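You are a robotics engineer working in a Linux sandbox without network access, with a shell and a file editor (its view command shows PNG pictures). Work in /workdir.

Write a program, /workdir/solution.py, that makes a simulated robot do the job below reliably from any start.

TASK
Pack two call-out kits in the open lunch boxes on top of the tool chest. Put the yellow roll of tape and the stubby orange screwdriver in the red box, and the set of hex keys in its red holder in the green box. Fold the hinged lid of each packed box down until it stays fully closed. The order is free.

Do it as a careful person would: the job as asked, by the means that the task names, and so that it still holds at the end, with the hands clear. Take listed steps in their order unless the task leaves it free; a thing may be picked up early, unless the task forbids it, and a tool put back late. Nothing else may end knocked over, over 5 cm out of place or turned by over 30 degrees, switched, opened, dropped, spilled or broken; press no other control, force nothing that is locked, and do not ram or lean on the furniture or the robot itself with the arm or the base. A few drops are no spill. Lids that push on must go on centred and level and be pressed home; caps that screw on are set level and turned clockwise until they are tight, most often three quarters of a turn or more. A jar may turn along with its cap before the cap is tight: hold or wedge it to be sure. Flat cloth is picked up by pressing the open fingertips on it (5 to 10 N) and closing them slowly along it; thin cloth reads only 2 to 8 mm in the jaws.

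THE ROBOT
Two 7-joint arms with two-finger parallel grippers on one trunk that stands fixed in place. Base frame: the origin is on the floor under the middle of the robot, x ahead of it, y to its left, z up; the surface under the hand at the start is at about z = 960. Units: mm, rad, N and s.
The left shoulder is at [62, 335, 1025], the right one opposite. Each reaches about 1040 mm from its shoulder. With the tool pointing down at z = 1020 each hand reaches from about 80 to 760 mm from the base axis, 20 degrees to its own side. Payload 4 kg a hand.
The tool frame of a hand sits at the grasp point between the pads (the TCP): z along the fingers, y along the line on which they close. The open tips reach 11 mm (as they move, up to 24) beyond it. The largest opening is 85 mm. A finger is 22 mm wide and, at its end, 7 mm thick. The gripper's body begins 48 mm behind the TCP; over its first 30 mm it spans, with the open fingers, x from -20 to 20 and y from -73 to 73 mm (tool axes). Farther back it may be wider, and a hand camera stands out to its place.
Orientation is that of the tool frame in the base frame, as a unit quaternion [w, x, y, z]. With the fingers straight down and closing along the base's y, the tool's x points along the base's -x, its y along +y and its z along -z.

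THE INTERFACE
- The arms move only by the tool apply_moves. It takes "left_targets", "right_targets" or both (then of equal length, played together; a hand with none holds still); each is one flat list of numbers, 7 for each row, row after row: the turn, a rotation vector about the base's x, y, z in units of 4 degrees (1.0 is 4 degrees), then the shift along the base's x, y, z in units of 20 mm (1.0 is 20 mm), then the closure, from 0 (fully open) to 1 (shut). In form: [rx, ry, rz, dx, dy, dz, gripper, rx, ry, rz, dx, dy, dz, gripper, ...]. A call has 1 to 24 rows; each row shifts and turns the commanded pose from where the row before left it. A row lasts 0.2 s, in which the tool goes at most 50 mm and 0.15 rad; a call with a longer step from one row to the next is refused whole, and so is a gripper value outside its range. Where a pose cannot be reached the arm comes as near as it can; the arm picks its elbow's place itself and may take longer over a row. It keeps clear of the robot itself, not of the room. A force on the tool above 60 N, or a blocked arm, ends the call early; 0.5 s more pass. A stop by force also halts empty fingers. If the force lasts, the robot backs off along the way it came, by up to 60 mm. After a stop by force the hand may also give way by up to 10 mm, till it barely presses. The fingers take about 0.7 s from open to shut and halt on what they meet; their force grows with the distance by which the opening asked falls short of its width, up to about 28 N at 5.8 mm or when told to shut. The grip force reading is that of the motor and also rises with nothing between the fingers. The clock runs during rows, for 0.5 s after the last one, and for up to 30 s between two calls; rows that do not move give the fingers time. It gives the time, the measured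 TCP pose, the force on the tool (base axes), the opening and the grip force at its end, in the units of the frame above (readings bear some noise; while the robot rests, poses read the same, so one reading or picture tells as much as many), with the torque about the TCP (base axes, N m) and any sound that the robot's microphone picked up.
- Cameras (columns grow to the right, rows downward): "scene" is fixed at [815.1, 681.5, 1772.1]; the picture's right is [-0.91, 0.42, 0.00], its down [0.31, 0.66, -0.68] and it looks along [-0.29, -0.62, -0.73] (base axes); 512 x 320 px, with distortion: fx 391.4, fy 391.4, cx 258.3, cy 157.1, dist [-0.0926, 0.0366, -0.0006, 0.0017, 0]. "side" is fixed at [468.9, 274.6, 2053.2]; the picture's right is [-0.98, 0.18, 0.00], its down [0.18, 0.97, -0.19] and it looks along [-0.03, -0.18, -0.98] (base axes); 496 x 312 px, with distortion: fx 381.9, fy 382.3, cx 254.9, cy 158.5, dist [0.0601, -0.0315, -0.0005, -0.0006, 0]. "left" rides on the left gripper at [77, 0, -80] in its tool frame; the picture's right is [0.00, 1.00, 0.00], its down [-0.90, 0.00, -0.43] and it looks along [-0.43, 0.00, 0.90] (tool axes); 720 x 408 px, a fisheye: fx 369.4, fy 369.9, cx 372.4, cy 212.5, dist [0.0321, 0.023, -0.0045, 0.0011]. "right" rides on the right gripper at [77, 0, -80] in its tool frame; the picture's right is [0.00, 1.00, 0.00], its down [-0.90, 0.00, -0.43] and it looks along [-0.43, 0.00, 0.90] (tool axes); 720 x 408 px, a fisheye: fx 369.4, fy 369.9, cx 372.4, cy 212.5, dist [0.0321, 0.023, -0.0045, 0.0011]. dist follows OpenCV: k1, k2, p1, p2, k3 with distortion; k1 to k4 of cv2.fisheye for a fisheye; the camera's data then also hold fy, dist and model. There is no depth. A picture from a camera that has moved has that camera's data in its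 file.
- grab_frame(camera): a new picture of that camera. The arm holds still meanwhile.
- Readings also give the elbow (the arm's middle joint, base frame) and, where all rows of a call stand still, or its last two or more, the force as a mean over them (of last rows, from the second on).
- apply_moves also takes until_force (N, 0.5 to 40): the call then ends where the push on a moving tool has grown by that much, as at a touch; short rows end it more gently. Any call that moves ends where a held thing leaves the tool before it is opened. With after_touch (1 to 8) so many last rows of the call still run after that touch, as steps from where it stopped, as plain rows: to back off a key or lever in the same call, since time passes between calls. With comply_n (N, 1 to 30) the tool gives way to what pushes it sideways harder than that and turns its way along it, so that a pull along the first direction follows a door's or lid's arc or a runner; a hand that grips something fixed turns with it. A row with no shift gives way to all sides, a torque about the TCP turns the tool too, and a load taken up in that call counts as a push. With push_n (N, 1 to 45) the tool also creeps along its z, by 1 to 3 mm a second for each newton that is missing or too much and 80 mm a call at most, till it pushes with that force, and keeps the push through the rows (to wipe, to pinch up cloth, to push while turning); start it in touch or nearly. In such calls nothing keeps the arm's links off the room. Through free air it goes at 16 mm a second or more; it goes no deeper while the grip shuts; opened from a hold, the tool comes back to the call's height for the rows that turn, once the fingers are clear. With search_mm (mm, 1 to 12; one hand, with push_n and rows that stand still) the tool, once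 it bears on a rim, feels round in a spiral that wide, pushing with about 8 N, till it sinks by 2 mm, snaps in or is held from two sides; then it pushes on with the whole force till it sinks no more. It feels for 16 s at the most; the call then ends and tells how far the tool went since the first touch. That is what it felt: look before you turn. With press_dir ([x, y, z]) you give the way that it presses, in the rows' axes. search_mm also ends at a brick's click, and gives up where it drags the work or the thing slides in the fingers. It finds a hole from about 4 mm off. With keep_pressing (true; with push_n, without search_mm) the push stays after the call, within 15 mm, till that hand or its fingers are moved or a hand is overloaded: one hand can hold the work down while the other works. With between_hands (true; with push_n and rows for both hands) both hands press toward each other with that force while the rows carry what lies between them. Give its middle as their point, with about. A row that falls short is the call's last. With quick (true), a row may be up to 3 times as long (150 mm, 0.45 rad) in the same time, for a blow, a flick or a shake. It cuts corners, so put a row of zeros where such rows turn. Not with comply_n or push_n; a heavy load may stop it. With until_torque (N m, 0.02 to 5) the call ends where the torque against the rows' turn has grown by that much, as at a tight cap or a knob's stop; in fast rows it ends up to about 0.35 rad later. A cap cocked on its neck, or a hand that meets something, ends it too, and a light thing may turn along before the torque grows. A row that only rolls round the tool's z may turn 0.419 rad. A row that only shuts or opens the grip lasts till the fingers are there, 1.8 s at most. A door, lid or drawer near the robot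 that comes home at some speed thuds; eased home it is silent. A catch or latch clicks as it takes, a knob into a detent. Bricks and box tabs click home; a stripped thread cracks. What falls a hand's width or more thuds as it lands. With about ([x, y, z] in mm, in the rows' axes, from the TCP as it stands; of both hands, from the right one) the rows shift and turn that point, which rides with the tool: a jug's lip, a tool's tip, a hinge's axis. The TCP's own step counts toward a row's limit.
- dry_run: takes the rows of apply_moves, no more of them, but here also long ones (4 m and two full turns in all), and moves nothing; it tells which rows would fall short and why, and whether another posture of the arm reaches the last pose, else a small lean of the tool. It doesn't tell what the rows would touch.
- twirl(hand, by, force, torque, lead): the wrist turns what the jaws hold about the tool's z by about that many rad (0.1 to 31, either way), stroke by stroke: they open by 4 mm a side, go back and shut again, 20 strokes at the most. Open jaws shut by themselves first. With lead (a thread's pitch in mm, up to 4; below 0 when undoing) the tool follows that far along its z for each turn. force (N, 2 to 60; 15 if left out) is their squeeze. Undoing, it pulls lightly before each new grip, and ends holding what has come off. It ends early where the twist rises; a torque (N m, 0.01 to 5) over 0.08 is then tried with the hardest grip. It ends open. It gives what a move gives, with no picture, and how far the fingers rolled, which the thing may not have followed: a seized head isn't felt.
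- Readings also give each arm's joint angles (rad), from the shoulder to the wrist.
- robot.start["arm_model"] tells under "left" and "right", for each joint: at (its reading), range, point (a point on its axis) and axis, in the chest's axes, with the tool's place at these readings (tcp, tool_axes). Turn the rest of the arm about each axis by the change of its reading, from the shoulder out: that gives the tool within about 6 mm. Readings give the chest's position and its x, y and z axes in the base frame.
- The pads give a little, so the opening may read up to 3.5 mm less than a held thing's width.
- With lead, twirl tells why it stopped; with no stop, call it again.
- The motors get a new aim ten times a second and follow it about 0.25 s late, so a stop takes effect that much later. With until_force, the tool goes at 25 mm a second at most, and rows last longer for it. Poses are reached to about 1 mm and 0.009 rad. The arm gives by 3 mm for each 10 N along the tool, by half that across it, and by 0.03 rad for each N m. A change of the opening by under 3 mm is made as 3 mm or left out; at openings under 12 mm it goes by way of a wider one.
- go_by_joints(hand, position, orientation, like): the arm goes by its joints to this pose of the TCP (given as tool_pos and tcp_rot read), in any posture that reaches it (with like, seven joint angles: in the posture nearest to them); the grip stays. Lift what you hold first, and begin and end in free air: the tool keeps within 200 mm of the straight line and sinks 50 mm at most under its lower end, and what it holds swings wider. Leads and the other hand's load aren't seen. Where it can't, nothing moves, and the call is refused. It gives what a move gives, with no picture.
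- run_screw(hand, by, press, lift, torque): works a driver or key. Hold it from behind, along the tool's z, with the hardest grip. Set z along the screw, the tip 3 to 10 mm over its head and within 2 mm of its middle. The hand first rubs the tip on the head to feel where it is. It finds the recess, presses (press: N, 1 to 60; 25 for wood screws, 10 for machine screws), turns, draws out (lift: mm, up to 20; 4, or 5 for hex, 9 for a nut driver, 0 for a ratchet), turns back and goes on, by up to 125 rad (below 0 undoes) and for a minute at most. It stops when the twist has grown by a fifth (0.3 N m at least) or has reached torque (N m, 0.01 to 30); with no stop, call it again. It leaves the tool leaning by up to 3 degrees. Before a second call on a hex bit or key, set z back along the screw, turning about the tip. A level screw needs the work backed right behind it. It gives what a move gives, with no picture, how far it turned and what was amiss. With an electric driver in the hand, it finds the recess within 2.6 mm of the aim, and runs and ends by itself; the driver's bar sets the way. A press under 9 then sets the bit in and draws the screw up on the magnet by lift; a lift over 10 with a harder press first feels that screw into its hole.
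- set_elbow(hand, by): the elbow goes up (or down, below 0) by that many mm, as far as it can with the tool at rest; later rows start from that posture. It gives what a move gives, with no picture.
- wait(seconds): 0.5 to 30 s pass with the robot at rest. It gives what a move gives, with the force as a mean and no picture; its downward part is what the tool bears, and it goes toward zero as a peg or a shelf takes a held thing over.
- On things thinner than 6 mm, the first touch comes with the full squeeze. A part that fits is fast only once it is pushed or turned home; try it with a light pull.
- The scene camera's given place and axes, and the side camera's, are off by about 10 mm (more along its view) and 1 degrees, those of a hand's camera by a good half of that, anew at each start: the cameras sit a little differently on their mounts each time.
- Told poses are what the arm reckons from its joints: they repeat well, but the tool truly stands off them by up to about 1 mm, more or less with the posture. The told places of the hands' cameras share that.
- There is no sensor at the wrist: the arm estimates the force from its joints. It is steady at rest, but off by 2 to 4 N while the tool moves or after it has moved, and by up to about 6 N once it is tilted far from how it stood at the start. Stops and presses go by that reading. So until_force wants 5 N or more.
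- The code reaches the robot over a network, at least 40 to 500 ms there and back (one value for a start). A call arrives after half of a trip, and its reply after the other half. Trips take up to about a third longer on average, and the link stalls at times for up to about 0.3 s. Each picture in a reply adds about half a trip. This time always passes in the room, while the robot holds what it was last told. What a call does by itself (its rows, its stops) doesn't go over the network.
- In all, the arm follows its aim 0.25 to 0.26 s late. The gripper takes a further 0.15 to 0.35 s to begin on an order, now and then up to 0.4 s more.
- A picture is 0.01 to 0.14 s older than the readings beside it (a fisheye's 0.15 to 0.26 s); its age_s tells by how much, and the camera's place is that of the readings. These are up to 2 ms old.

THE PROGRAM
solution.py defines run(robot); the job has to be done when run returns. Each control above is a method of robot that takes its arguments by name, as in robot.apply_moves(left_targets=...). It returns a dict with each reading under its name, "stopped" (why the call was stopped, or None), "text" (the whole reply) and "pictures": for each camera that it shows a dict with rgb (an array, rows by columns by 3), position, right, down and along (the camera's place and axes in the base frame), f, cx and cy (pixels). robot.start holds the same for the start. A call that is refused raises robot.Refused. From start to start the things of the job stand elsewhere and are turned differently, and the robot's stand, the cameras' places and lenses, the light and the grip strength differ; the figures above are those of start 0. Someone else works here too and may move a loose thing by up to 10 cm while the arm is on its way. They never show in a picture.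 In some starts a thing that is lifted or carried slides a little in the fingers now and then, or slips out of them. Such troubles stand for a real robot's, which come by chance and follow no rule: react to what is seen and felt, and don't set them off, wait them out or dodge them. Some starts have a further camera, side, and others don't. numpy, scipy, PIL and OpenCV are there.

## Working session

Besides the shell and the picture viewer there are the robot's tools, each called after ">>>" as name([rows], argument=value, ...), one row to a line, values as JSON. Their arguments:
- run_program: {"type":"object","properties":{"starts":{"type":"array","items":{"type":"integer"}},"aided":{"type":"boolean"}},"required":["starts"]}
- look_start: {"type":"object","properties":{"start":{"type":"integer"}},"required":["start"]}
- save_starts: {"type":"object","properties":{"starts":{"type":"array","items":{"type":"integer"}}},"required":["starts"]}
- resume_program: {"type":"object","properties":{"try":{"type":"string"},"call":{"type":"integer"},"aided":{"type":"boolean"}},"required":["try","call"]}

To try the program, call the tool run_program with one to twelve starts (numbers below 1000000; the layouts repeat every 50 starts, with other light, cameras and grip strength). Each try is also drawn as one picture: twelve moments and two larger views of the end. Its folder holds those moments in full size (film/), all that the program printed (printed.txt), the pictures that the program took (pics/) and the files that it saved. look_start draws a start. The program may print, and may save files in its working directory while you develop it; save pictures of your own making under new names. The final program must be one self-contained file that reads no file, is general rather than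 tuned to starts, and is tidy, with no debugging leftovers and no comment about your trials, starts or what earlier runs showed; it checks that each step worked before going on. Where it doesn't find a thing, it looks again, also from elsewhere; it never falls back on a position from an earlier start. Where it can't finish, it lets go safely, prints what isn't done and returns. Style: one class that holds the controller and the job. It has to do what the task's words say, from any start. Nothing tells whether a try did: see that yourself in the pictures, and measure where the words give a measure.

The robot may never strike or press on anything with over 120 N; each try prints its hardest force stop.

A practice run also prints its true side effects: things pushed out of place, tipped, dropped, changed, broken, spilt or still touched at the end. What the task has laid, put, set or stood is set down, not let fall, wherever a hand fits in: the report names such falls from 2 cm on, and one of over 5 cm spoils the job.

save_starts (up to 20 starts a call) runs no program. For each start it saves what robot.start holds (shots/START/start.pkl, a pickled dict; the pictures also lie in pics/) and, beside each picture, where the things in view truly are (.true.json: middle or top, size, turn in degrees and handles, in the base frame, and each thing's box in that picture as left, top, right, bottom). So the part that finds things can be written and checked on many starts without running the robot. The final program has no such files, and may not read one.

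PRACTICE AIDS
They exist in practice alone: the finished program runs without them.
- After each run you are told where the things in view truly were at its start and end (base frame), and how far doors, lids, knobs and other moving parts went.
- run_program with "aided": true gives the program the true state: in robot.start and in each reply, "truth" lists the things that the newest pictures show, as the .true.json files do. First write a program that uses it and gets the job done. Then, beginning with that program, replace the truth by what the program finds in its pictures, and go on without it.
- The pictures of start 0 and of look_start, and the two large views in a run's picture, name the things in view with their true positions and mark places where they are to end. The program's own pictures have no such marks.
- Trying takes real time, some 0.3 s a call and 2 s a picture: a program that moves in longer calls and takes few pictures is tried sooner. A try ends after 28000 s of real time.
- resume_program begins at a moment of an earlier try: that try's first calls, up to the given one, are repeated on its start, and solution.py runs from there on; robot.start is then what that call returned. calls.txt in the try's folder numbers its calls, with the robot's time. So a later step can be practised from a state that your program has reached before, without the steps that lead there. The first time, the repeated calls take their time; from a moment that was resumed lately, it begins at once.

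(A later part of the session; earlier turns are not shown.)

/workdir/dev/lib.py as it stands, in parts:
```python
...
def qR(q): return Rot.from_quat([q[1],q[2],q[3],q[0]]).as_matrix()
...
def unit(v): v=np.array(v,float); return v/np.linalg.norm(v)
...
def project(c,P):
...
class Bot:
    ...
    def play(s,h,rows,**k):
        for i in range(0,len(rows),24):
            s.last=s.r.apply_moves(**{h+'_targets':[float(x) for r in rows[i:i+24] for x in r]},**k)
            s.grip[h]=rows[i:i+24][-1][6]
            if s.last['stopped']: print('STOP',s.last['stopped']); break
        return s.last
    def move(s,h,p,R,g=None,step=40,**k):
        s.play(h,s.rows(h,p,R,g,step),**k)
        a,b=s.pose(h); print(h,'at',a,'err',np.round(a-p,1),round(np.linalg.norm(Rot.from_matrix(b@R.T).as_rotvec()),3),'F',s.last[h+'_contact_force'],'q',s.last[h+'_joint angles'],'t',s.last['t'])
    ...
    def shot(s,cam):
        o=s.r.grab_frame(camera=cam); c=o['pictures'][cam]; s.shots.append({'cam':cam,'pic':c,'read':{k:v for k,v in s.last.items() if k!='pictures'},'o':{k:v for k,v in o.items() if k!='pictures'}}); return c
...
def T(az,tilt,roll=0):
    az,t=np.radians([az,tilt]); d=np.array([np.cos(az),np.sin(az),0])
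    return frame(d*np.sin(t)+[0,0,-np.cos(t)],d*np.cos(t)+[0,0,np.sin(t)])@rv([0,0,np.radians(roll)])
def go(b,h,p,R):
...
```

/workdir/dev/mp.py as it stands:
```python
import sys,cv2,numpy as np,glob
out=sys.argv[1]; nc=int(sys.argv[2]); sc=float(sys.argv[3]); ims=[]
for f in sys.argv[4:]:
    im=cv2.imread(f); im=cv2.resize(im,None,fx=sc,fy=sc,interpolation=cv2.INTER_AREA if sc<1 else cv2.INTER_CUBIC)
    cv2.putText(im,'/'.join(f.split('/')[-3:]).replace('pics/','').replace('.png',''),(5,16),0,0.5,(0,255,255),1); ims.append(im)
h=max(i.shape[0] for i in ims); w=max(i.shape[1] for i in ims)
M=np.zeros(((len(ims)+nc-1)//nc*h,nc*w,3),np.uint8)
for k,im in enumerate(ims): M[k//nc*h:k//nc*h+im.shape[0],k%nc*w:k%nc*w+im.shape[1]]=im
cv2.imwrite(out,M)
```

>>> run_program(starts=[0], aided=true)

```text
start 0: the program ran to its end; ended at 86 s after 39 calls; force stops 0; side effects: none; picture: runs/005_start0/film.png
truly, at the start (base frame, mm): insulating tape middle [419.0, 58.0, 969.0], turned -31.0 degrees; lunch box middle [638.0, 273.0, 981.0], turned -125.0 degrees; stubby screwdriver middle [531.0, 113.0, 976.0], turned -180.0 degrees; lunch box lid middle [730.0, 209.0, 1070.0], turned to 105.0 degrees (shut 0.0, open 105.0); hex key set middle [470.0, -104.0, 974.0], turned 169.0 degrees; lunch box middle [679.0, -81.0, 981.0], turned -134.0 degrees; second lunch box lid middle [760.0, -158.0, 1070.0], turned to 105.0 degrees (shut 0.0, open 105.0); top tool chest drawer middle [511.0, 50.0, 872.0], slid to 0.0 (shut 0.0, open 375.0)
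truly, at the end (base frame, mm): insulating tape middle [419.0, 58.0, 969.0], turned -31.0 degrees; lunch box middle [606.0, 274.0, 981.0], turned -119.0 degrees; stubby screwdriver middle [531.0, 113.0, 976.0], turned -180.0 degrees; lunch box lid middle [604.0, 276.0, 1027.0], turned to -0.0 degrees (shut 0.0, open 105.0); hex key set middle [470.0, -104.0, 974.0], turned 169.0 degrees; lunch box middle [679.0, -81.0, 981.0], turned -134.0 degrees; second lunch box lid middle [760.0, -158.0, 1070.0], turned to 105.0 degrees (shut 0.0, open 105.0); wheel socket middle [730.0, 121.0, 980.0], turned -90.0 degrees; top tool chest drawer middle [511.0, 50.0, 872.0], slid to 0.0 (shut 0.0, open 375.0)
truly, parts that move: lunch box lid turns from 0 (shut) to 105 (open) degrees: 105 at the start, -0 to 105 on the way, -0 at the end; second lunch box lid turns from 0 (shut) to 105 (open) degrees: 105 at the start, 105 to 105 on the way, 105 at the end; top tool chest drawer slides from 0 (shut) to 375 (open) mm: 0 at the start, 0 to 0 on the way, 0 at the end; shredder lid turns from 0 (shut) to 92 (open) degrees: -0 at the start, -0 to -0 on the way, -0 at the end; second tool chest drawer slides from 0 (shut) to 375 (open) mm: 0 at the start, 0 to 0 on the way, 0 at the end
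aw': -134.0, 'tilt': 0}]
left at [ 657.7  258.7 1139.6] err [ 0.3 -0.1  0.6] 0.005 F [1.5, -0.6, 0.6] q [-0.037, 0.339, -0.115, 1.281, -0.115, 1.019, 0.318] t 76.7
heard: click [{'centre': [604.0, 276.0, 1027.0], 'handles': [[543.0, 309.0, 1010.0]], 'now': -0.0}] [{'centre': [606.0, 274.0, 981.0], 'yaw': -119.0, 'tilt': 0}, {'centre': [679.0, -81.0, 981.0], 'yaw': -134.0, 'tilt': 0}]
left at [ 648.   266.1 1139.1] err [0.4 0.4 0.1] 0.007 F [0.6, 0.1, 1.1] q [-0.061, 0.318, -0.12, 1.312, -0.138, 1.018, 0.344] t 78.2
chest axes: [[1.0, 0.0, 0.0], [0.0, 1.0, 0.0], [0.0, 0.0, 1.0]] [{'centre': [604.0, 276.0, 1027.0], 'handles': [[543.0, 309.0, 1010.0]], 'now': -0.0}] [{'centre': [606.0, 274.0, 981.0], 'yaw': -119.0, 'tilt': 0}, {'centre': [679.0, -81.0, 981.0], 'yaw': -134.0, 'tilt': 0}]
left at [ 637.1  271.9 1138.4] err [-0.6 -0.6 -0.6] 0.009 F [2.1, -1.1, 0.9] q [-0.084, 0.291, -0.124, 1.349, -0.154, 1.011, 0.377] t 80.2
chest axes: [[1.0, 0.0, 0.0], [0.0, 1.0, 0.0], [0.0, 0.0, 1.0]] [{'centre': [604.0, 276.0, 1027.0], 'handles': [[543.0, 309.0, 1010.0]], 'now': -0.0}] [{'centre': [606.0, 274.0, 981.0], 'yaw': -119.0, 'tilt': 0}, {'centre': [679.0, -81.0, 981.0], 'yaw': -134.0, 'tilt': 0}]
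left at [ 628.1  279.7 1139.1] err [0.3 0.3 0.1] 0.006 F [1.3, 0.2, 1.3] q [-0.094, 0.267, -0.12, 1.382, -0.154, 1.002, 0.384] t 81.5
chest axes: [[1.0, 0.0, 0.0], [0.0, 1.0, 0.0], [0.0, 0.0, 1.0]] [{'centre': [604.0, 276.0, 1027.0], 'handles': [[543.0, 309.0, 1010.0]], 'now': -0.0}] [{'centre': [606.0, 274.0, 981.0], 'yaw': -119.0, 'tilt': 0}, {'centre': [679.0, -81.0, 981.0], 'yaw': -134.0, 'tilt': 0}]
t: 86.0
left_tool_pos: [627.9, 279.8, 1139.3]
left_tcp_rot: [0.042, 0.952, -0.167, 0.255]
left_contact_force: [1.4, 0.1, 1.3]
left_mean force: [1.35, 0.07, 1.26]
left_ft_torque: [0.04, 0.26, -0.11]
left_finger_gap: 0.0
left_grip_force: 22.5
left_joint angles: [-0.094, 0.267, -0.12, 1.381, -0.154, 1.002, 0.384]
left_elbow: [168.8, 346.1, 1431.0]
right_tool_pos: [449.8, -399.7, 1300.4]
right_tcp_rot: [0.0, 0.965, -0.002, 0.261]
right_contact_force: [0.3, 0.7, -0.5]
right_mean force: [0.27, 0.79, -0.52]
right_ft_torque: [-0.38, -0.08, -0.05]
right_finger_gap: 0.0
right_grip_force: 18.2
right_joint angles: [-0.297, -0.106, 0.0, 1.271, -0.148, 1.47, 0.269]
right_elbow: [16.0, -322.1, 1443.0]
chest position: [-0.0, -0.2, 1024.8]
chest axes: [[1.0, 0.0, 0.0], [0.0, 1.0, 0.0], [0.0, 0.0, 1.0]] [{'centre': [604.0, 276.0, 1027.0], 'handles': [[543.0, 309.0, 1010.0]], 'now': -0.0}]
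```

```bash
cd /workdir; cat runs/005_start0/printed.txt | sed 's/chest axes: \[\[1.0, 0.0, 0.0\], \[0.0, 1.0, 0.0\], \[0.0, 0.0, 1.0\]\]//; s/, {.centre.: \[679.*//; s/ q \[.*\]//' | head -40;  F=$(ls runs/005_start0/pics/*.png | grep -v 000_); python3 dev/mp.py /tmp/a.png 3 0.9 $F
```

```text
right J at [ 559.8 -200.1 1279.9] err [-0.2 -0.1 -0.1] 0.0 t 14.2 None
refused it found no way there; nothing moved
right J at [ 559.7 -200.  1279.8] err [-0.3  0.  -0.2] 0.005 t 21.5 None
right at [ 560.  -200.  1280.2] err [0.  0.  0.2] 0.005 F [0.3, -0.2, -1.5] t 23.7
47.2
right J at [ 559.8 -200.2 1280.3] err [-0.2 -0.2  0.3] 0.006 t 34.8 None
right J at [ 449.8 -399.8 1300.4] err [-0.2  0.2  0.4] 0.006 t 43.4 None
left J at [ 599.7  249.8 1280.3] err [-0.3 -0.2  0.3] 0.006 t 52.5 None
left at [ 765.3  182.7 1204.5] err [-0.5 -0.8  0.5] 0.004 F [-0.3, 0.2, 1.7] t 56.9
left at [ 765.9  183.8 1138.6] err [ 0.1  0.3 -0.4] 0.006 F [1.3, 0.5, 0.7] t 58.9
left at [ 756.4  189.9 1138.9] err [ 0.5 -0.4 -0.1] 0.006 F [1.7, 0.3, 1.2] t 60.7
 [{'centre': [730.0, 209.0, 1070.0], 'handles': [[731.0, 208.0, 1141.0]], 'now': 105.0}] [{'centre': [638.0, 273.0, 981.0], 'yaw': -125.0, 'tilt': 0}
left at [ 746.4  197.  1139.5] err [ 0.3 -0.2  0.5] 0.005 F [3.4, 1.0, 3.7] t 62.2
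 [{'centre': [723.0, 213.0, 1070.0], 'handles': [[725.0, 212.0, 1141.0]], 'now': 104.5}] [{'centre': [632.0, 276.0, 981.0], 'yaw': -125.0, 'tilt': 0}
left at [ 735.8  204.7 1137.8] err [-0.4  0.7 -1.2] 0.003 F [2.0, 0.1, 0.3] t 63.9
 [{'centre': [710.0, 219.0, 1070.0], 'handles': [[712.0, 218.0, 1141.0]], 'now': 105.0}] [{'centre': [613.0, 275.0, 981.0], 'yaw': -120.0, 'tilt': 0}
left at [ 726.1  211.  1139.5] err [-0.3  0.1  0.5] 0.003 F [1.8, -1.1, 1.0] t 65.7
 [{'centre': [702.0, 223.0, 1072.0], 'handles': [[700.0, 224.0, 1143.0]], 'now': 101.7}] [{'centre': [607.0, 274.0, 981.0], 'yaw': -118.0, 'tilt': 0}
left at [ 716.7  218.1 1139.1] err [0.2 0.4 0.1] 0.003 F [0.8, -0.4, 1.8] t 67.0
chest axes: [[1.0, 0.0, 0.0001], [0.0, 1.0, 0.0], [-0.0001, 0.0, 1.0]] [{'centre': [694.0, 227.0, 1076.0], 'handles': [[685.0, 231.0, 1146.0]], 'now': 95.2}] [{'centre': [606.0, 274.0, 981.0], 'yaw': -118.0, 'tilt': 0}
left at [ 706.9  224.3 1138.7] err [ 0.2 -0.3 -0.3] 0.005 F [1.1, 0.8, 0.7] t 68.3
 [{'centre': [688.0, 230.0, 1078.0], 'handles': [[672.0, 239.0, 1148.0]], 'now': 89.3}] [{'centre': [606.0, 274.0, 981.0], 'yaw': -118.0, 'tilt': 0}
left at [ 696.7  231.  1139.1] err [-0.1 -0.4  0.1] 0.004 F [1.2, 0.3, -0.5] t 70.3
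 [{'centre': [681.0, 234.0, 1080.0], 'handles': [[660.0, 245.0, 1147.0]], 'now': 83.7}] [{'centre': [606.0, 274.0, 981.0], 'yaw': -118.0, 'tilt': 0}
left at [ 687.1  238.  1139.5] err [ 0.1 -0.3  0.5] 0.005 F [0.4, -0.2, 0.6] t 71.8
 [{'centre': [675.0, 237.0, 1081.0], 'handles': [[649.0, 251.0, 1146.0]], 'now': 78.6}] [{'centre': [606.0, 274.0, 981.0], 'yaw': -118.0, 'tilt': 0}
left at [ 677.3  245.4 1138.5] err [ 0.2  0.3 -0.5] 0.003 F [1.5, -1.7, 0.7] t 73.4
 [{'centre': [669.0, 240.0, 1082.0], 'handles': [[638.0, 257.0, 1143.0]], 'now': 73.3}] [{'centre': [606.0, 274.0, 981.0], 'yaw': -118.0, 'tilt': 0}
left at [ 666.9  251.8 1139.1] err [-0.4 -0.2  0.1] 0.005 F [2.4, -1.1, 0.2] t 75.5
 [{'centre': [655.0, 248.0, 1080.0], 'handles': [[613.0, 271.0, 1133.0]], 'now': 61.5}] [{'centre': [606.0, 274.0, 981.0], 'yaw': -118.0, 'tilt': 0}
left at [ 657.7  258.7 1139.6] err [ 0.3 -0.1  0.6] 0.005 F [1.5, -0.6, 0.6] t 76.7
heard: click [{'centre': [604.0, 276.0, 1027.0], 'handles': [[543.0, 309.0, 1010.0]], 'now': -0.0}] [{'centre': [606.0, 274.0, 981.0], 'yaw': -119.0, 'tilt': 0}
left at [ 648.   266.1 1139.1] err [0.4 0.4 0.1] 0.007 F [0.6, 0.1, 1.1] t 78.2
 [{'centre': [604.0, 276.0, 1027.0], 'handles': [[543.0, 309.0, 1010.0]], 'now': -0.0}] [{'centre': [606.0, 274.0, 981.0], 'yaw': -119.0, 'tilt': 0}
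left at [ 637.1  271.9 1138.4] err [-0.6 -0.6 -0.6] 0.009 F [2.1, -1.1, 0.9] t 80.2
 [{'centre': [604.0, 276.0, 1027.0], 'handles': [[543.0, 309.0, 1010.0]], 'now': -0.0}] [{'centre': [606.0, 274.0, 981.0], 'yaw': -119.0, 'tilt': 0}
left at [ 628.1  279.7 1139.1] err [0.3 0.3 0.1] 0.006 F [1.3, 0.2, 1.3] t 81.5
 [{'centre': [604.0, 276.0, 1027.0], 'handles': [[543.0, 309.0, 1010.0]], 'now': -0.0}] [{'centre': [606.0, 274.0, 981.0], 'yaw': -119.0, 'tilt': 0}
t: 86.0
left_tool_pos: [627.9, 279.8, 1139.3]
```

View /tmp/a.png

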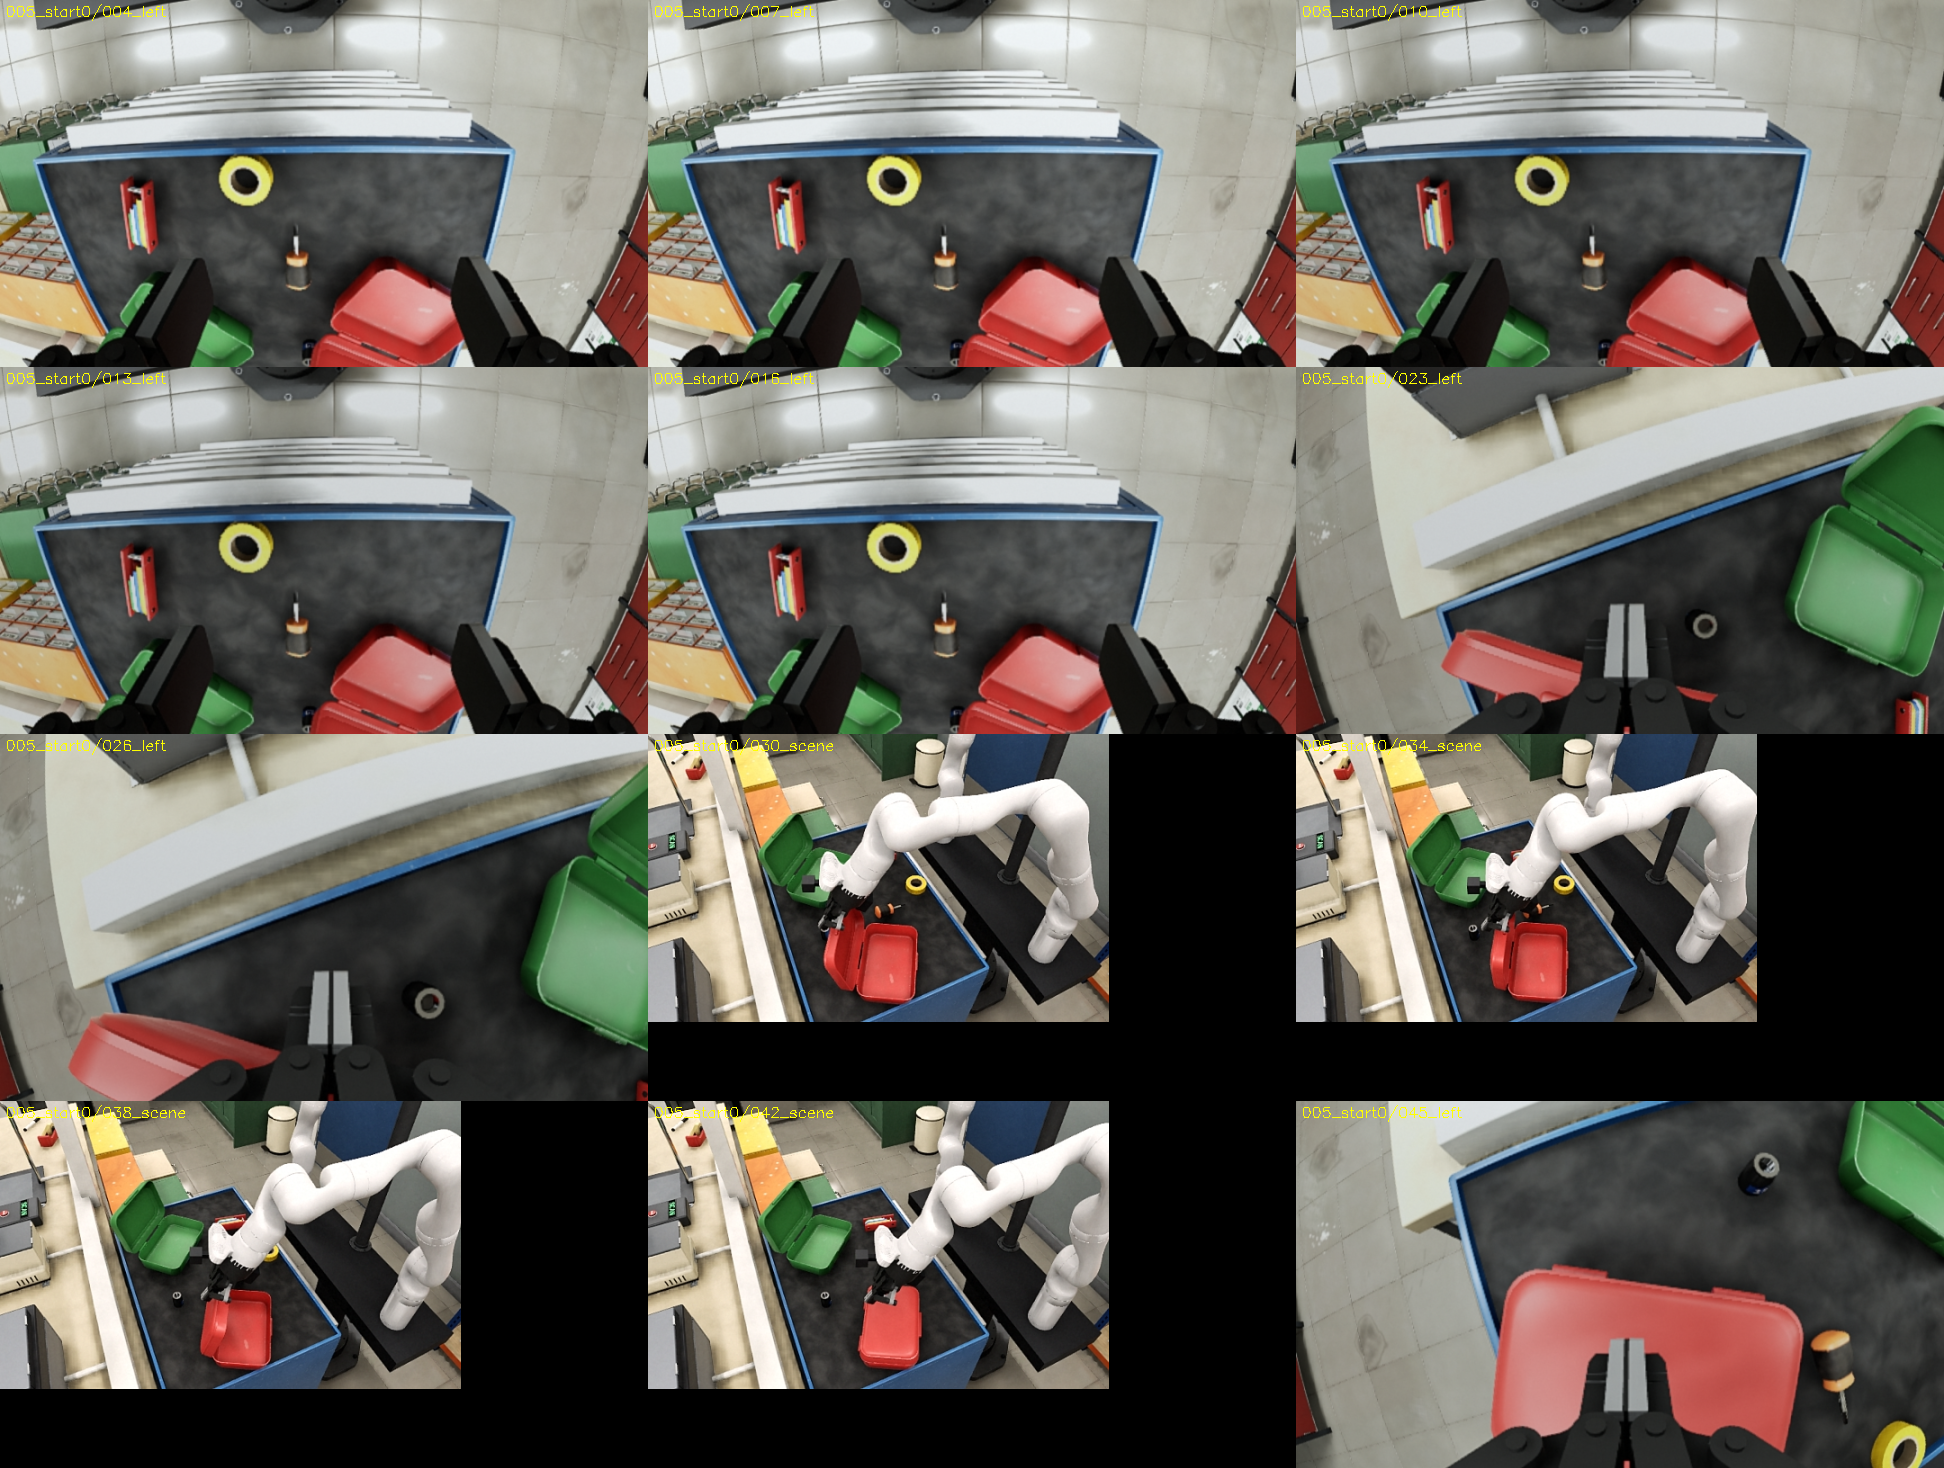

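```bash
cd /workdir; cat > solution.py <<'E'
import sys; sys.path.insert(0,'/workdir/dev')
from lib import *
def run(robot):
    b=Bot(robot)
    go(b,'right',[480,-300,1300],T(0,40))
    go(b,'left',[500,200,1300],T(-10,40))
    go(b,'left',[480,120,1260],T(-90,90))
    go(b,'right',[580,-200,1240],T(0,85)); b.shot('left')
    b.move('right',[580,-200,1240],T(0,85,-90)); b.shot('left')
    b.play('right',[[0]*6+[0.45]]*5); print(b.last['right_finger_gap']); b.shot('left'); b.shot('right')
    b.play('right',[[0]*6+[1]]*4); b.shot('left')
    b.move('right',[580,-200,1240],T(0,85,0)); b.shot('left')
    b.move('right',[580,-200,1240],T(0,85,90)); b.shot('left')
    b.move('right',[580,-200,1240],T(0,85,0))
    b.move('right',[750,-200,1240],T(0,85,0)); b.shot('left')
    pickle.dump(b.shots,open('shots1.pkl','wb'))
E
```

```text
(no output)
```

>>> run_program(starts=[0], aided=true)

```text
start 0: the program ran to its end; ended at 55 s after 19 calls; force stops 0; side effects: none; picture: runs/006_start0/film.png
truly, at the start (base frame, mm): insulating tape middle [419.0, 58.0, 969.0], turned -31.0 degrees; lunch box middle [638.0, 273.0, 981.0], turned -125.0 degrees; stubby screwdriver middle [531.0, 113.0, 976.0], turned -180.0 degrees; lunch box lid middle [730.0, 209.0, 1070.0], turned to 105.0 degrees (shut 0.0, open 105.0); hex key set middle [470.0, -104.0, 974.0], turned 169.0 degrees; lunch box middle [679.0, -81.0, 981.0], turned -134.0 degrees; second lunch box lid middle [760.0, -158.0, 1070.0], turned to 105.0 degrees (shut 0.0, open 105.0); top tool chest drawer middle [511.0, 50.0, 872.0], slid to 0.0 (shut 0.0, open 375.0)
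truly, at the end (base frame, mm): insulating tape middle [419.0, 58.0, 969.0], turned -31.0 degrees; lunch box middle [638.0, 273.0, 981.0], turned -125.0 degrees; stubby screwdriver middle [531.0, 113.0, 976.0], turned -180.0 degrees; lunch box lid middle [730.0, 209.0, 1070.0], turned to 105.0 degrees (shut 0.0, open 105.0); hex key set middle [470.0, -104.0, 974.0], turned 169.0 degrees; lunch box middle [679.0, -81.0, 981.0], turned -134.0 degrees; second lunch box lid middle [760.0, -158.0, 1070.0], turned to 105.0 degrees (shut 0.0, open 105.0); wheel socket middle [730.0, 121.0, 980.0], turned -90.0 degrees; top tool chest drawer middle [511.0, 50.0, 872.0], slid to 0.0 (shut 0.0, open 375.0); top left relay cabinet drawer middle [745.0, -430.0, 869.0], slid to 0.0 (shut 0.0, open 125.0); label printer lid middle [1142.0, -250.0, 1041.0], turned to -0.0 degrees (shut 0.0, open 92.0)
truly, parts that move: lunch box lid turns from 0 (shut) to 105 (open) degrees: 105 at the start, 105 to 105 on the way, 105 at the end; second lunch box lid turns from 0 (shut) to 105 (open) degrees: 105 at the start, 105 to 105 on the way, 105 at the end; top tool chest drawer slides from 0 (shut) to 375 (open) mm: 0 at the start, 0 to 0 on the way, 0 at the end; top left relay cabinet drawer slides from 0 (shut) to 125 (open) mm: 0 at the start, 0 to 0 on the way, 0 at the end; label printer lid turns from 0 (shut) to 92 (open) degrees: -0 at the start, -0 to -0 on the way, -0 at the end
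right J at [ 479.8 -300.2 1299.7] err [-0.2 -0.2 -0.3] 0.003 q [0.11, -0.182, -0.012, 1.435, 0.08, 1.194, -0.124] t 8.4 None
left J at [ 499.6  199.7 1299.7] err [-0.4 -0.3 -0.3] 0.006 q [0.328, -0.093, -0.037, 1.363, 0.131, 1.182, -0.194] t 17.6 None
left J at [ 480.4  119.9 1259.7] err [ 0.4 -0.1 -0.3] 0.006 q [-0.161, 0.384, 0.101, 1.7, -1.471, 1.81, 2.098] t 25.7 None
refused it found no way there; nothing moved
right at [ 580.3 -200.6 1239.5] err [ 0.3 -0.6 -0.5] 0.005 F [0.7, -0.1, -1.2] q [0.026, -0.014, -0.503, 2.187, 2.262, 0.705, -0.883] t 30.5
47.2
right at [ 580.9 -200.2 1240.2] err [ 0.9 -0.2  0.2] 0.005 F [1.2, 0.2, -0.4] q [0.063, -0.01, -0.476, 2.183, 2.244, 0.719, -2.445] t 41.3
right at [ 579.9 -200.7 1239.9] err [-0.1 -0.7 -0.1] 0.003 F [1.4, 0.5, -1.1] q [2.676, -1.084, 0.967, 2.225, 2.344, 1.963, -3.056] t 48.6
right at [ 579.4 -199.8 1240.4] err [-0.6  0.2  0.4] 0.006 F [-0.1, 0.5, -1.4] q [2.405, -0.696, 1.196, 2.225, 2.171, 1.508, -1.847] t 52.6
right at [ 749.8 -199.1 1239.9] err [-0.2  0.9 -0.1] 0.002 F [0.9, 0.2, -0.6] q [2.571, -0.901, 1.499, 1.806, 2.412, 1.22, -1.635] t 54.5
```

```bash
cd /workdir/dev; cat > ov.py <<'E'
from lib import *
S=pickle.load(open('../runs/006_start0/shots1.pkl','rb'))
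ims=[]
for k,s in enumerate(S):
    if s['cam']!='left' or k==0: continue
    c=s['pic']; sc=2.0
    im=cv2.resize(np.clip((c['rgb'][:,:,::-1]/255.)**0.6*255,0,255).astype(np.uint8),None,fx=sc,fy=sc,interpolation=cv2.INTER_CUBIC)
    p=np.array(s['read']['right_tool_pos']); R=qR(s['read']['right_tcp_rot'])
    v=unit(p-c['position']); ax=0 if abs(R[:,0]@v)<abs(R[:,1]@v) else 1
    for a in range(-100,101,20):
        P=np.zeros((30,3)); P[:,ax]=a; P[:,2]=np.linspace(-340,20,30)
        uv=(project(c,P@R.T+p)+0.5)*sc; cv2.polylines(im,[uv.astype(np.int32)],False,(0,255,255) if a else (0,0,255),1)
        cv2.putText(im,'xy'[ax]+str(a),tuple((uv[-1]+[-45,3]).astype(int)),0,0.4,(0,0,255),1)
    for z in range(-340,21,20):
        P=np.zeros((30,3)); P[:,2]=z; P[:,ax]=np.linspace(-100,100,30)
        uv=(project(c,P@R.T+p)+0.5)*sc; cv2.polylines(im,[uv.astype(np.int32)],False,(0,255,255) if z%100 else (0,0,255),1)
    ims.append(im[0:500,330:1330])
print(len(ims))
cv2.imwrite('/tmp/a.png',np.vstack([np.hstack(ims[i:i+2]) for i in (0,2,4)]))
E
python3 ov.py
```

```text
6
```

View /tmp/a.png

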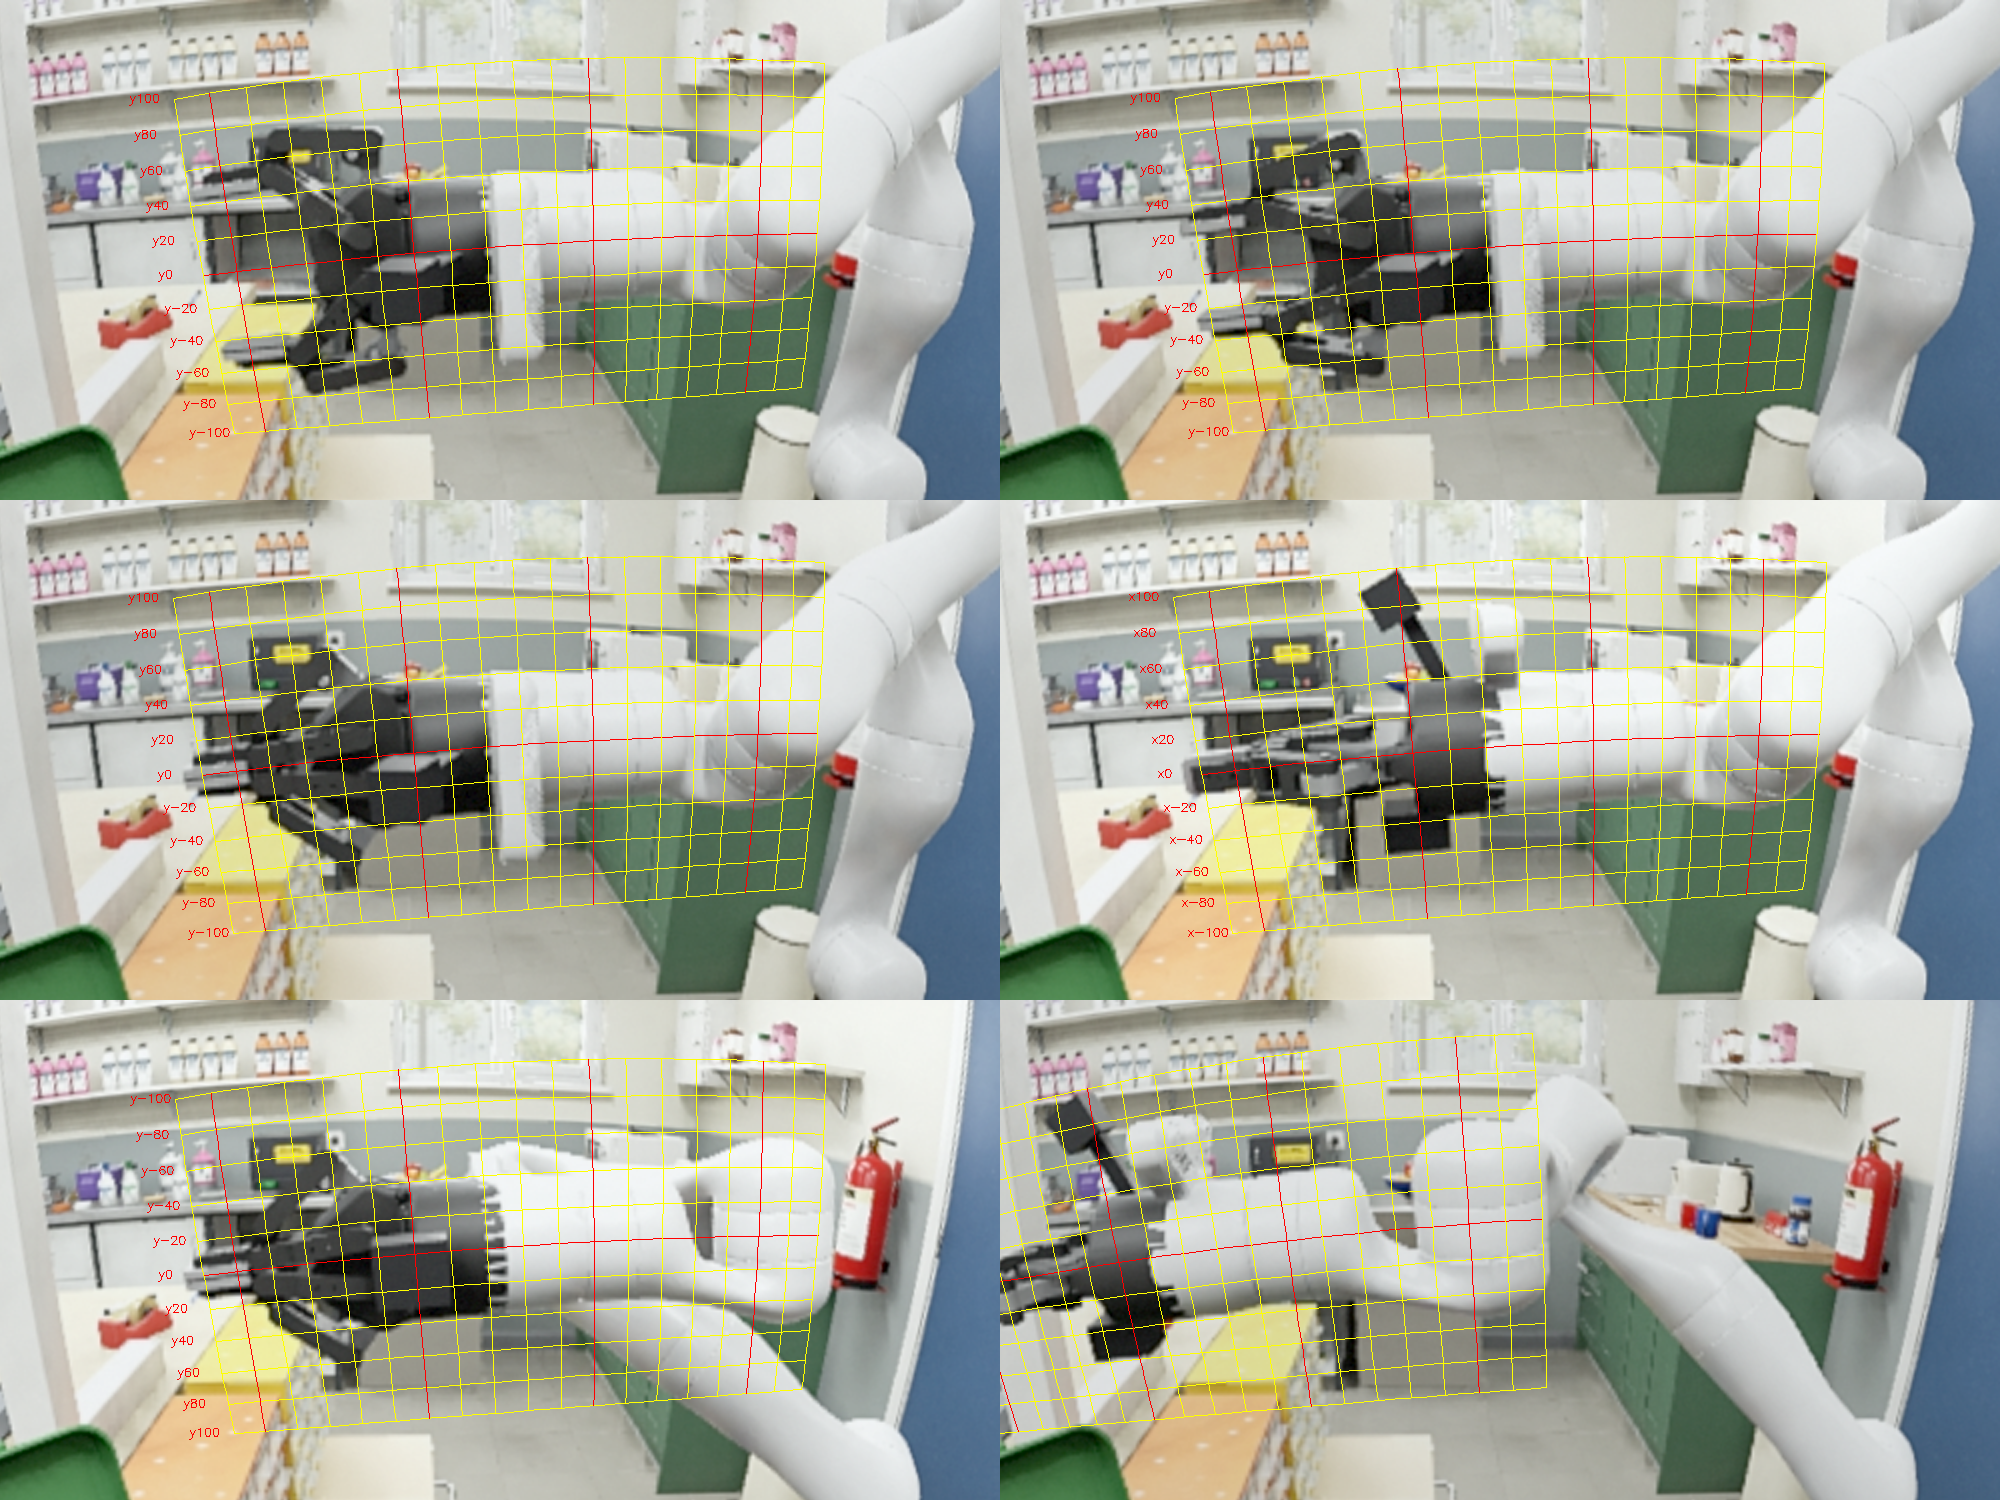

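```bash
cd /workdir; cat > solution.py <<'E'
import sys; sys.path.insert(0,'/workdir/dev')
from lib import *
import io,contextlib
def run(robot):
    b=Bot(robot); truth={}
    def look(h,p,az,tilt,roll):
        sg=1 if h=='left' else -1
        with contextlib.redirect_stdout(io.StringIO()) as f: ok=go(b,h,[p[0],p[1]*sg,p[2]],T(az*sg,tilt,roll*sg))
        if not ok: print(f.getvalue())
        b.last=robot.wait(seconds=0.5); b.shot(h)
        for t in b.shots[-1]['o']['truth']: truth[(t['name'],tuple(t['centre']))]=t
    for h in ('left','right'): look(h,(400,400,1330),-35,45,0)
    for h in ('left','right'):
        look(h,(430,130,1360),-5,45,0)
        look(h,(680,100,1310),-20,42,20)
        look(h,(650,360,1290),-30,30,-50)
        sg=1 if h=='left' else -1
        with contextlib.redirect_stdout(io.StringIO()): go(b,h,[400,400*sg,1330],T(-35*sg,45))
    pickle.dump({'start':robot.start,'shots':b.shots,'truth':list(truth.values())},open('survey.pkl','wb'))
E
```

```text
(no output)
```

>>> run_program(starts=[0,7,8], aided=true)

```text
start 0: the program ran to its end; ended at 63 s after 26 calls; force stops 0; side effects: none; picture: runs/007_start0/film.png
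truly, at the start (base frame, mm): insulating tape middle [419.0, 58.0, 969.0], turned -31.0 degrees; lunch box middle [638.0, 273.0, 981.0], turned -125.0 degrees; stubby screwdriver middle [531.0, 113.0, 976.0], turned -180.0 degrees; lunch box lid middle [730.0, 209.0, 1070.0], turned to 105.0 degrees (shut 0.0, open 105.0); hex key set middle [470.0, -104.0, 974.0], turned 169.0 degrees; lunch box middle [679.0, -81.0, 981.0], turned -134.0 degrees; second lunch box lid middle [760.0, -158.0, 1070.0], turned to 105.0 degrees (shut 0.0, open 105.0); top tool chest drawer middle [511.0, 50.0, 872.0], slid to 0.0 (shut 0.0, open 375.0)
truly, at the end (base frame, mm): insulating tape middle [419.0, 58.0, 969.0], turned -31.0 degrees; lunch box middle [638.0, 273.0, 981.0], turned -125.0 degrees; stubby screwdriver middle [531.0, 113.0, 976.0], turned -180.0 degrees; lunch box lid middle [730.0, 209.0, 1070.0], turned to 105.0 degrees (shut 0.0, open 105.0); hex key set middle [470.0, -104.0, 974.0], turned 169.0 degrees; lunch box middle [679.0, -81.0, 981.0], turned -134.0 degrees; second lunch box lid middle [760.0, -158.0, 1070.0], turned to 105.0 degrees (shut 0.0, open 105.0)
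truly, parts that move: lunch box lid turns from 0 (shut) to 105 (open) degrees: 105 at the start, 105 to 105 on the way, 105 at the end; second lunch box lid turns from 0 (shut) to 105 (open) degrees: 105 at the start, 105 to 105 on the way, 105 at the end; top tool chest drawer slides from 0 (shut) to 375 (open) mm: 0 at the start, 0 to 0 on the way, 0 at the end; top left relay cabinet drawer slides from 0 (shut) to 125 (open) mm: 0 at the start, 0 to 0 on the way, 0 at the end

start 7: the program ran to its end; ended at 61 s after 26 calls; force stops 0; side effects: none; picture: runs/007_start7/film.png
truly, at the start (base frame, mm): insulating tape middle [480.0, 84.0, 969.0], turned -47.0 degrees; lunch box middle [564.0, 235.0, 981.0], turned 176.0 degrees; stubby screwdriver middle [572.0, -20.0, 976.0], turned -9.0 degrees; lunch box lid middle [555.0, 123.0, 1070.0], turned to 105.0 degrees (shut 0.0, open 105.0); hex key set middle [698.0, -85.0, 974.0], turned 4.0 degrees; lunch box middle [612.0, -253.0, 981.0], turned 12.0 degrees; second lunch box lid middle [589.0, -144.0, 1070.0], turned to 105.0 degrees (shut 0.0, open 105.0)
truly, at the end (base frame, mm): insulating tape middle [480.0, 84.0, 969.0], turned -47.0 degrees; lunch box middle [564.0, 235.0, 981.0], turned 176.0 degrees; stubby screwdriver middle [572.0, -20.0, 976.0], turned -9.0 degrees; lunch box lid middle [555.0, 123.0, 1070.0], turned to 105.0 degrees (shut 0.0, open 105.0); hex key set middle [698.0, -85.0, 974.0], turned 4.0 degrees; lunch box middle [612.0, -253.0, 981.0], turned 12.0 degrees; second lunch box lid middle [589.0, -144.0, 1070.0], turned to 105.0 degrees (shut 0.0, open 105.0)
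truly, parts that move: lunch box lid turns from 0 (shut) to 105 (open) degrees: 105 at the start, 105 to 105 on the way, 105 at the end; second lunch box lid turns from 0 (shut) to 105 (open) degrees: 105 at the start, 105 to 105 on the way, 105 at the end

start 8: the program ran to its end; ended at 53 s after 26 calls; force stops 0; side effects: none; picture: runs/007_start8/film.png
truly, at the start (base frame, mm): insulating tape middle [444.0, 97.0, 969.0], turned 169.0 degrees; lunch box middle [671.0, 280.0, 981.0], turned 157.0 degrees; stubby screwdriver middle [680.0, 18.0, 976.0], turned -163.0 degrees; lunch box lid middle [627.0, 177.0, 1070.0], turned to 105.0 degrees (shut 0.0, open 105.0); hex key set middle [502.0, -210.0, 974.0], turned -145.0 degrees; lunch box middle [721.0, -147.0, 981.0], turned -1.0 degrees; second lunch box lid middle [724.0, -35.0, 1070.0], turned to 105.0 degrees (shut 0.0, open 105.0); top tool chest drawer middle [511.0, 50.0, 872.0], slid to 0.0 (shut 0.0, open 375.0)
truly, at the end (base frame, mm): insulating tape middle [444.0, 97.0, 969.0], turned 169.0 degrees; lunch box middle [671.0, 280.0, 981.0], turned 157.0 degrees; stubby screwdriver middle [680.0, 18.0, 976.0], turned -163.0 degrees; lunch box lid middle [627.0, 177.0, 1070.0], turned to 105.0 degrees (shut 0.0, open 105.0); hex key set middle [502.0, -210.0, 974.0], turned -145.0 degrees; lunch box middle [721.0, -147.0, 981.0], turned -1.0 degrees; second lunch box lid middle [724.0, -35.0, 1070.0], turned to 105.0 degrees (shut 0.0, open 105.0)
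truly, parts that move: lunch box lid turns from 0 (shut) to 105 (open) degrees: 105 at the start, 105 to 105 on the way, 105 at the end; second lunch box lid turns from 0 (shut) to 105 (open) degrees: 105 at the start, 105 to 105 on the way, 105 at the end; top tool chest drawer slides from 0 (shut) to 375 (open) mm: 0 at the start, 0 to 0 on the way, 0 at the end; top left relay cabinet drawer slides from 0 (shut) to 125 (open) mm: 0 at the start, 0 to 0 on the way, 0 at the end
```

```bash
cd /workdir; cat runs/007*/printed.txt; python3 dev/mp.py /tmp/a.png 4 0.7 $(ls runs/007_start7/pics/*.png runs/007_start8/pics/*.png| grep -v 000_)
```

```text
(no output)
```

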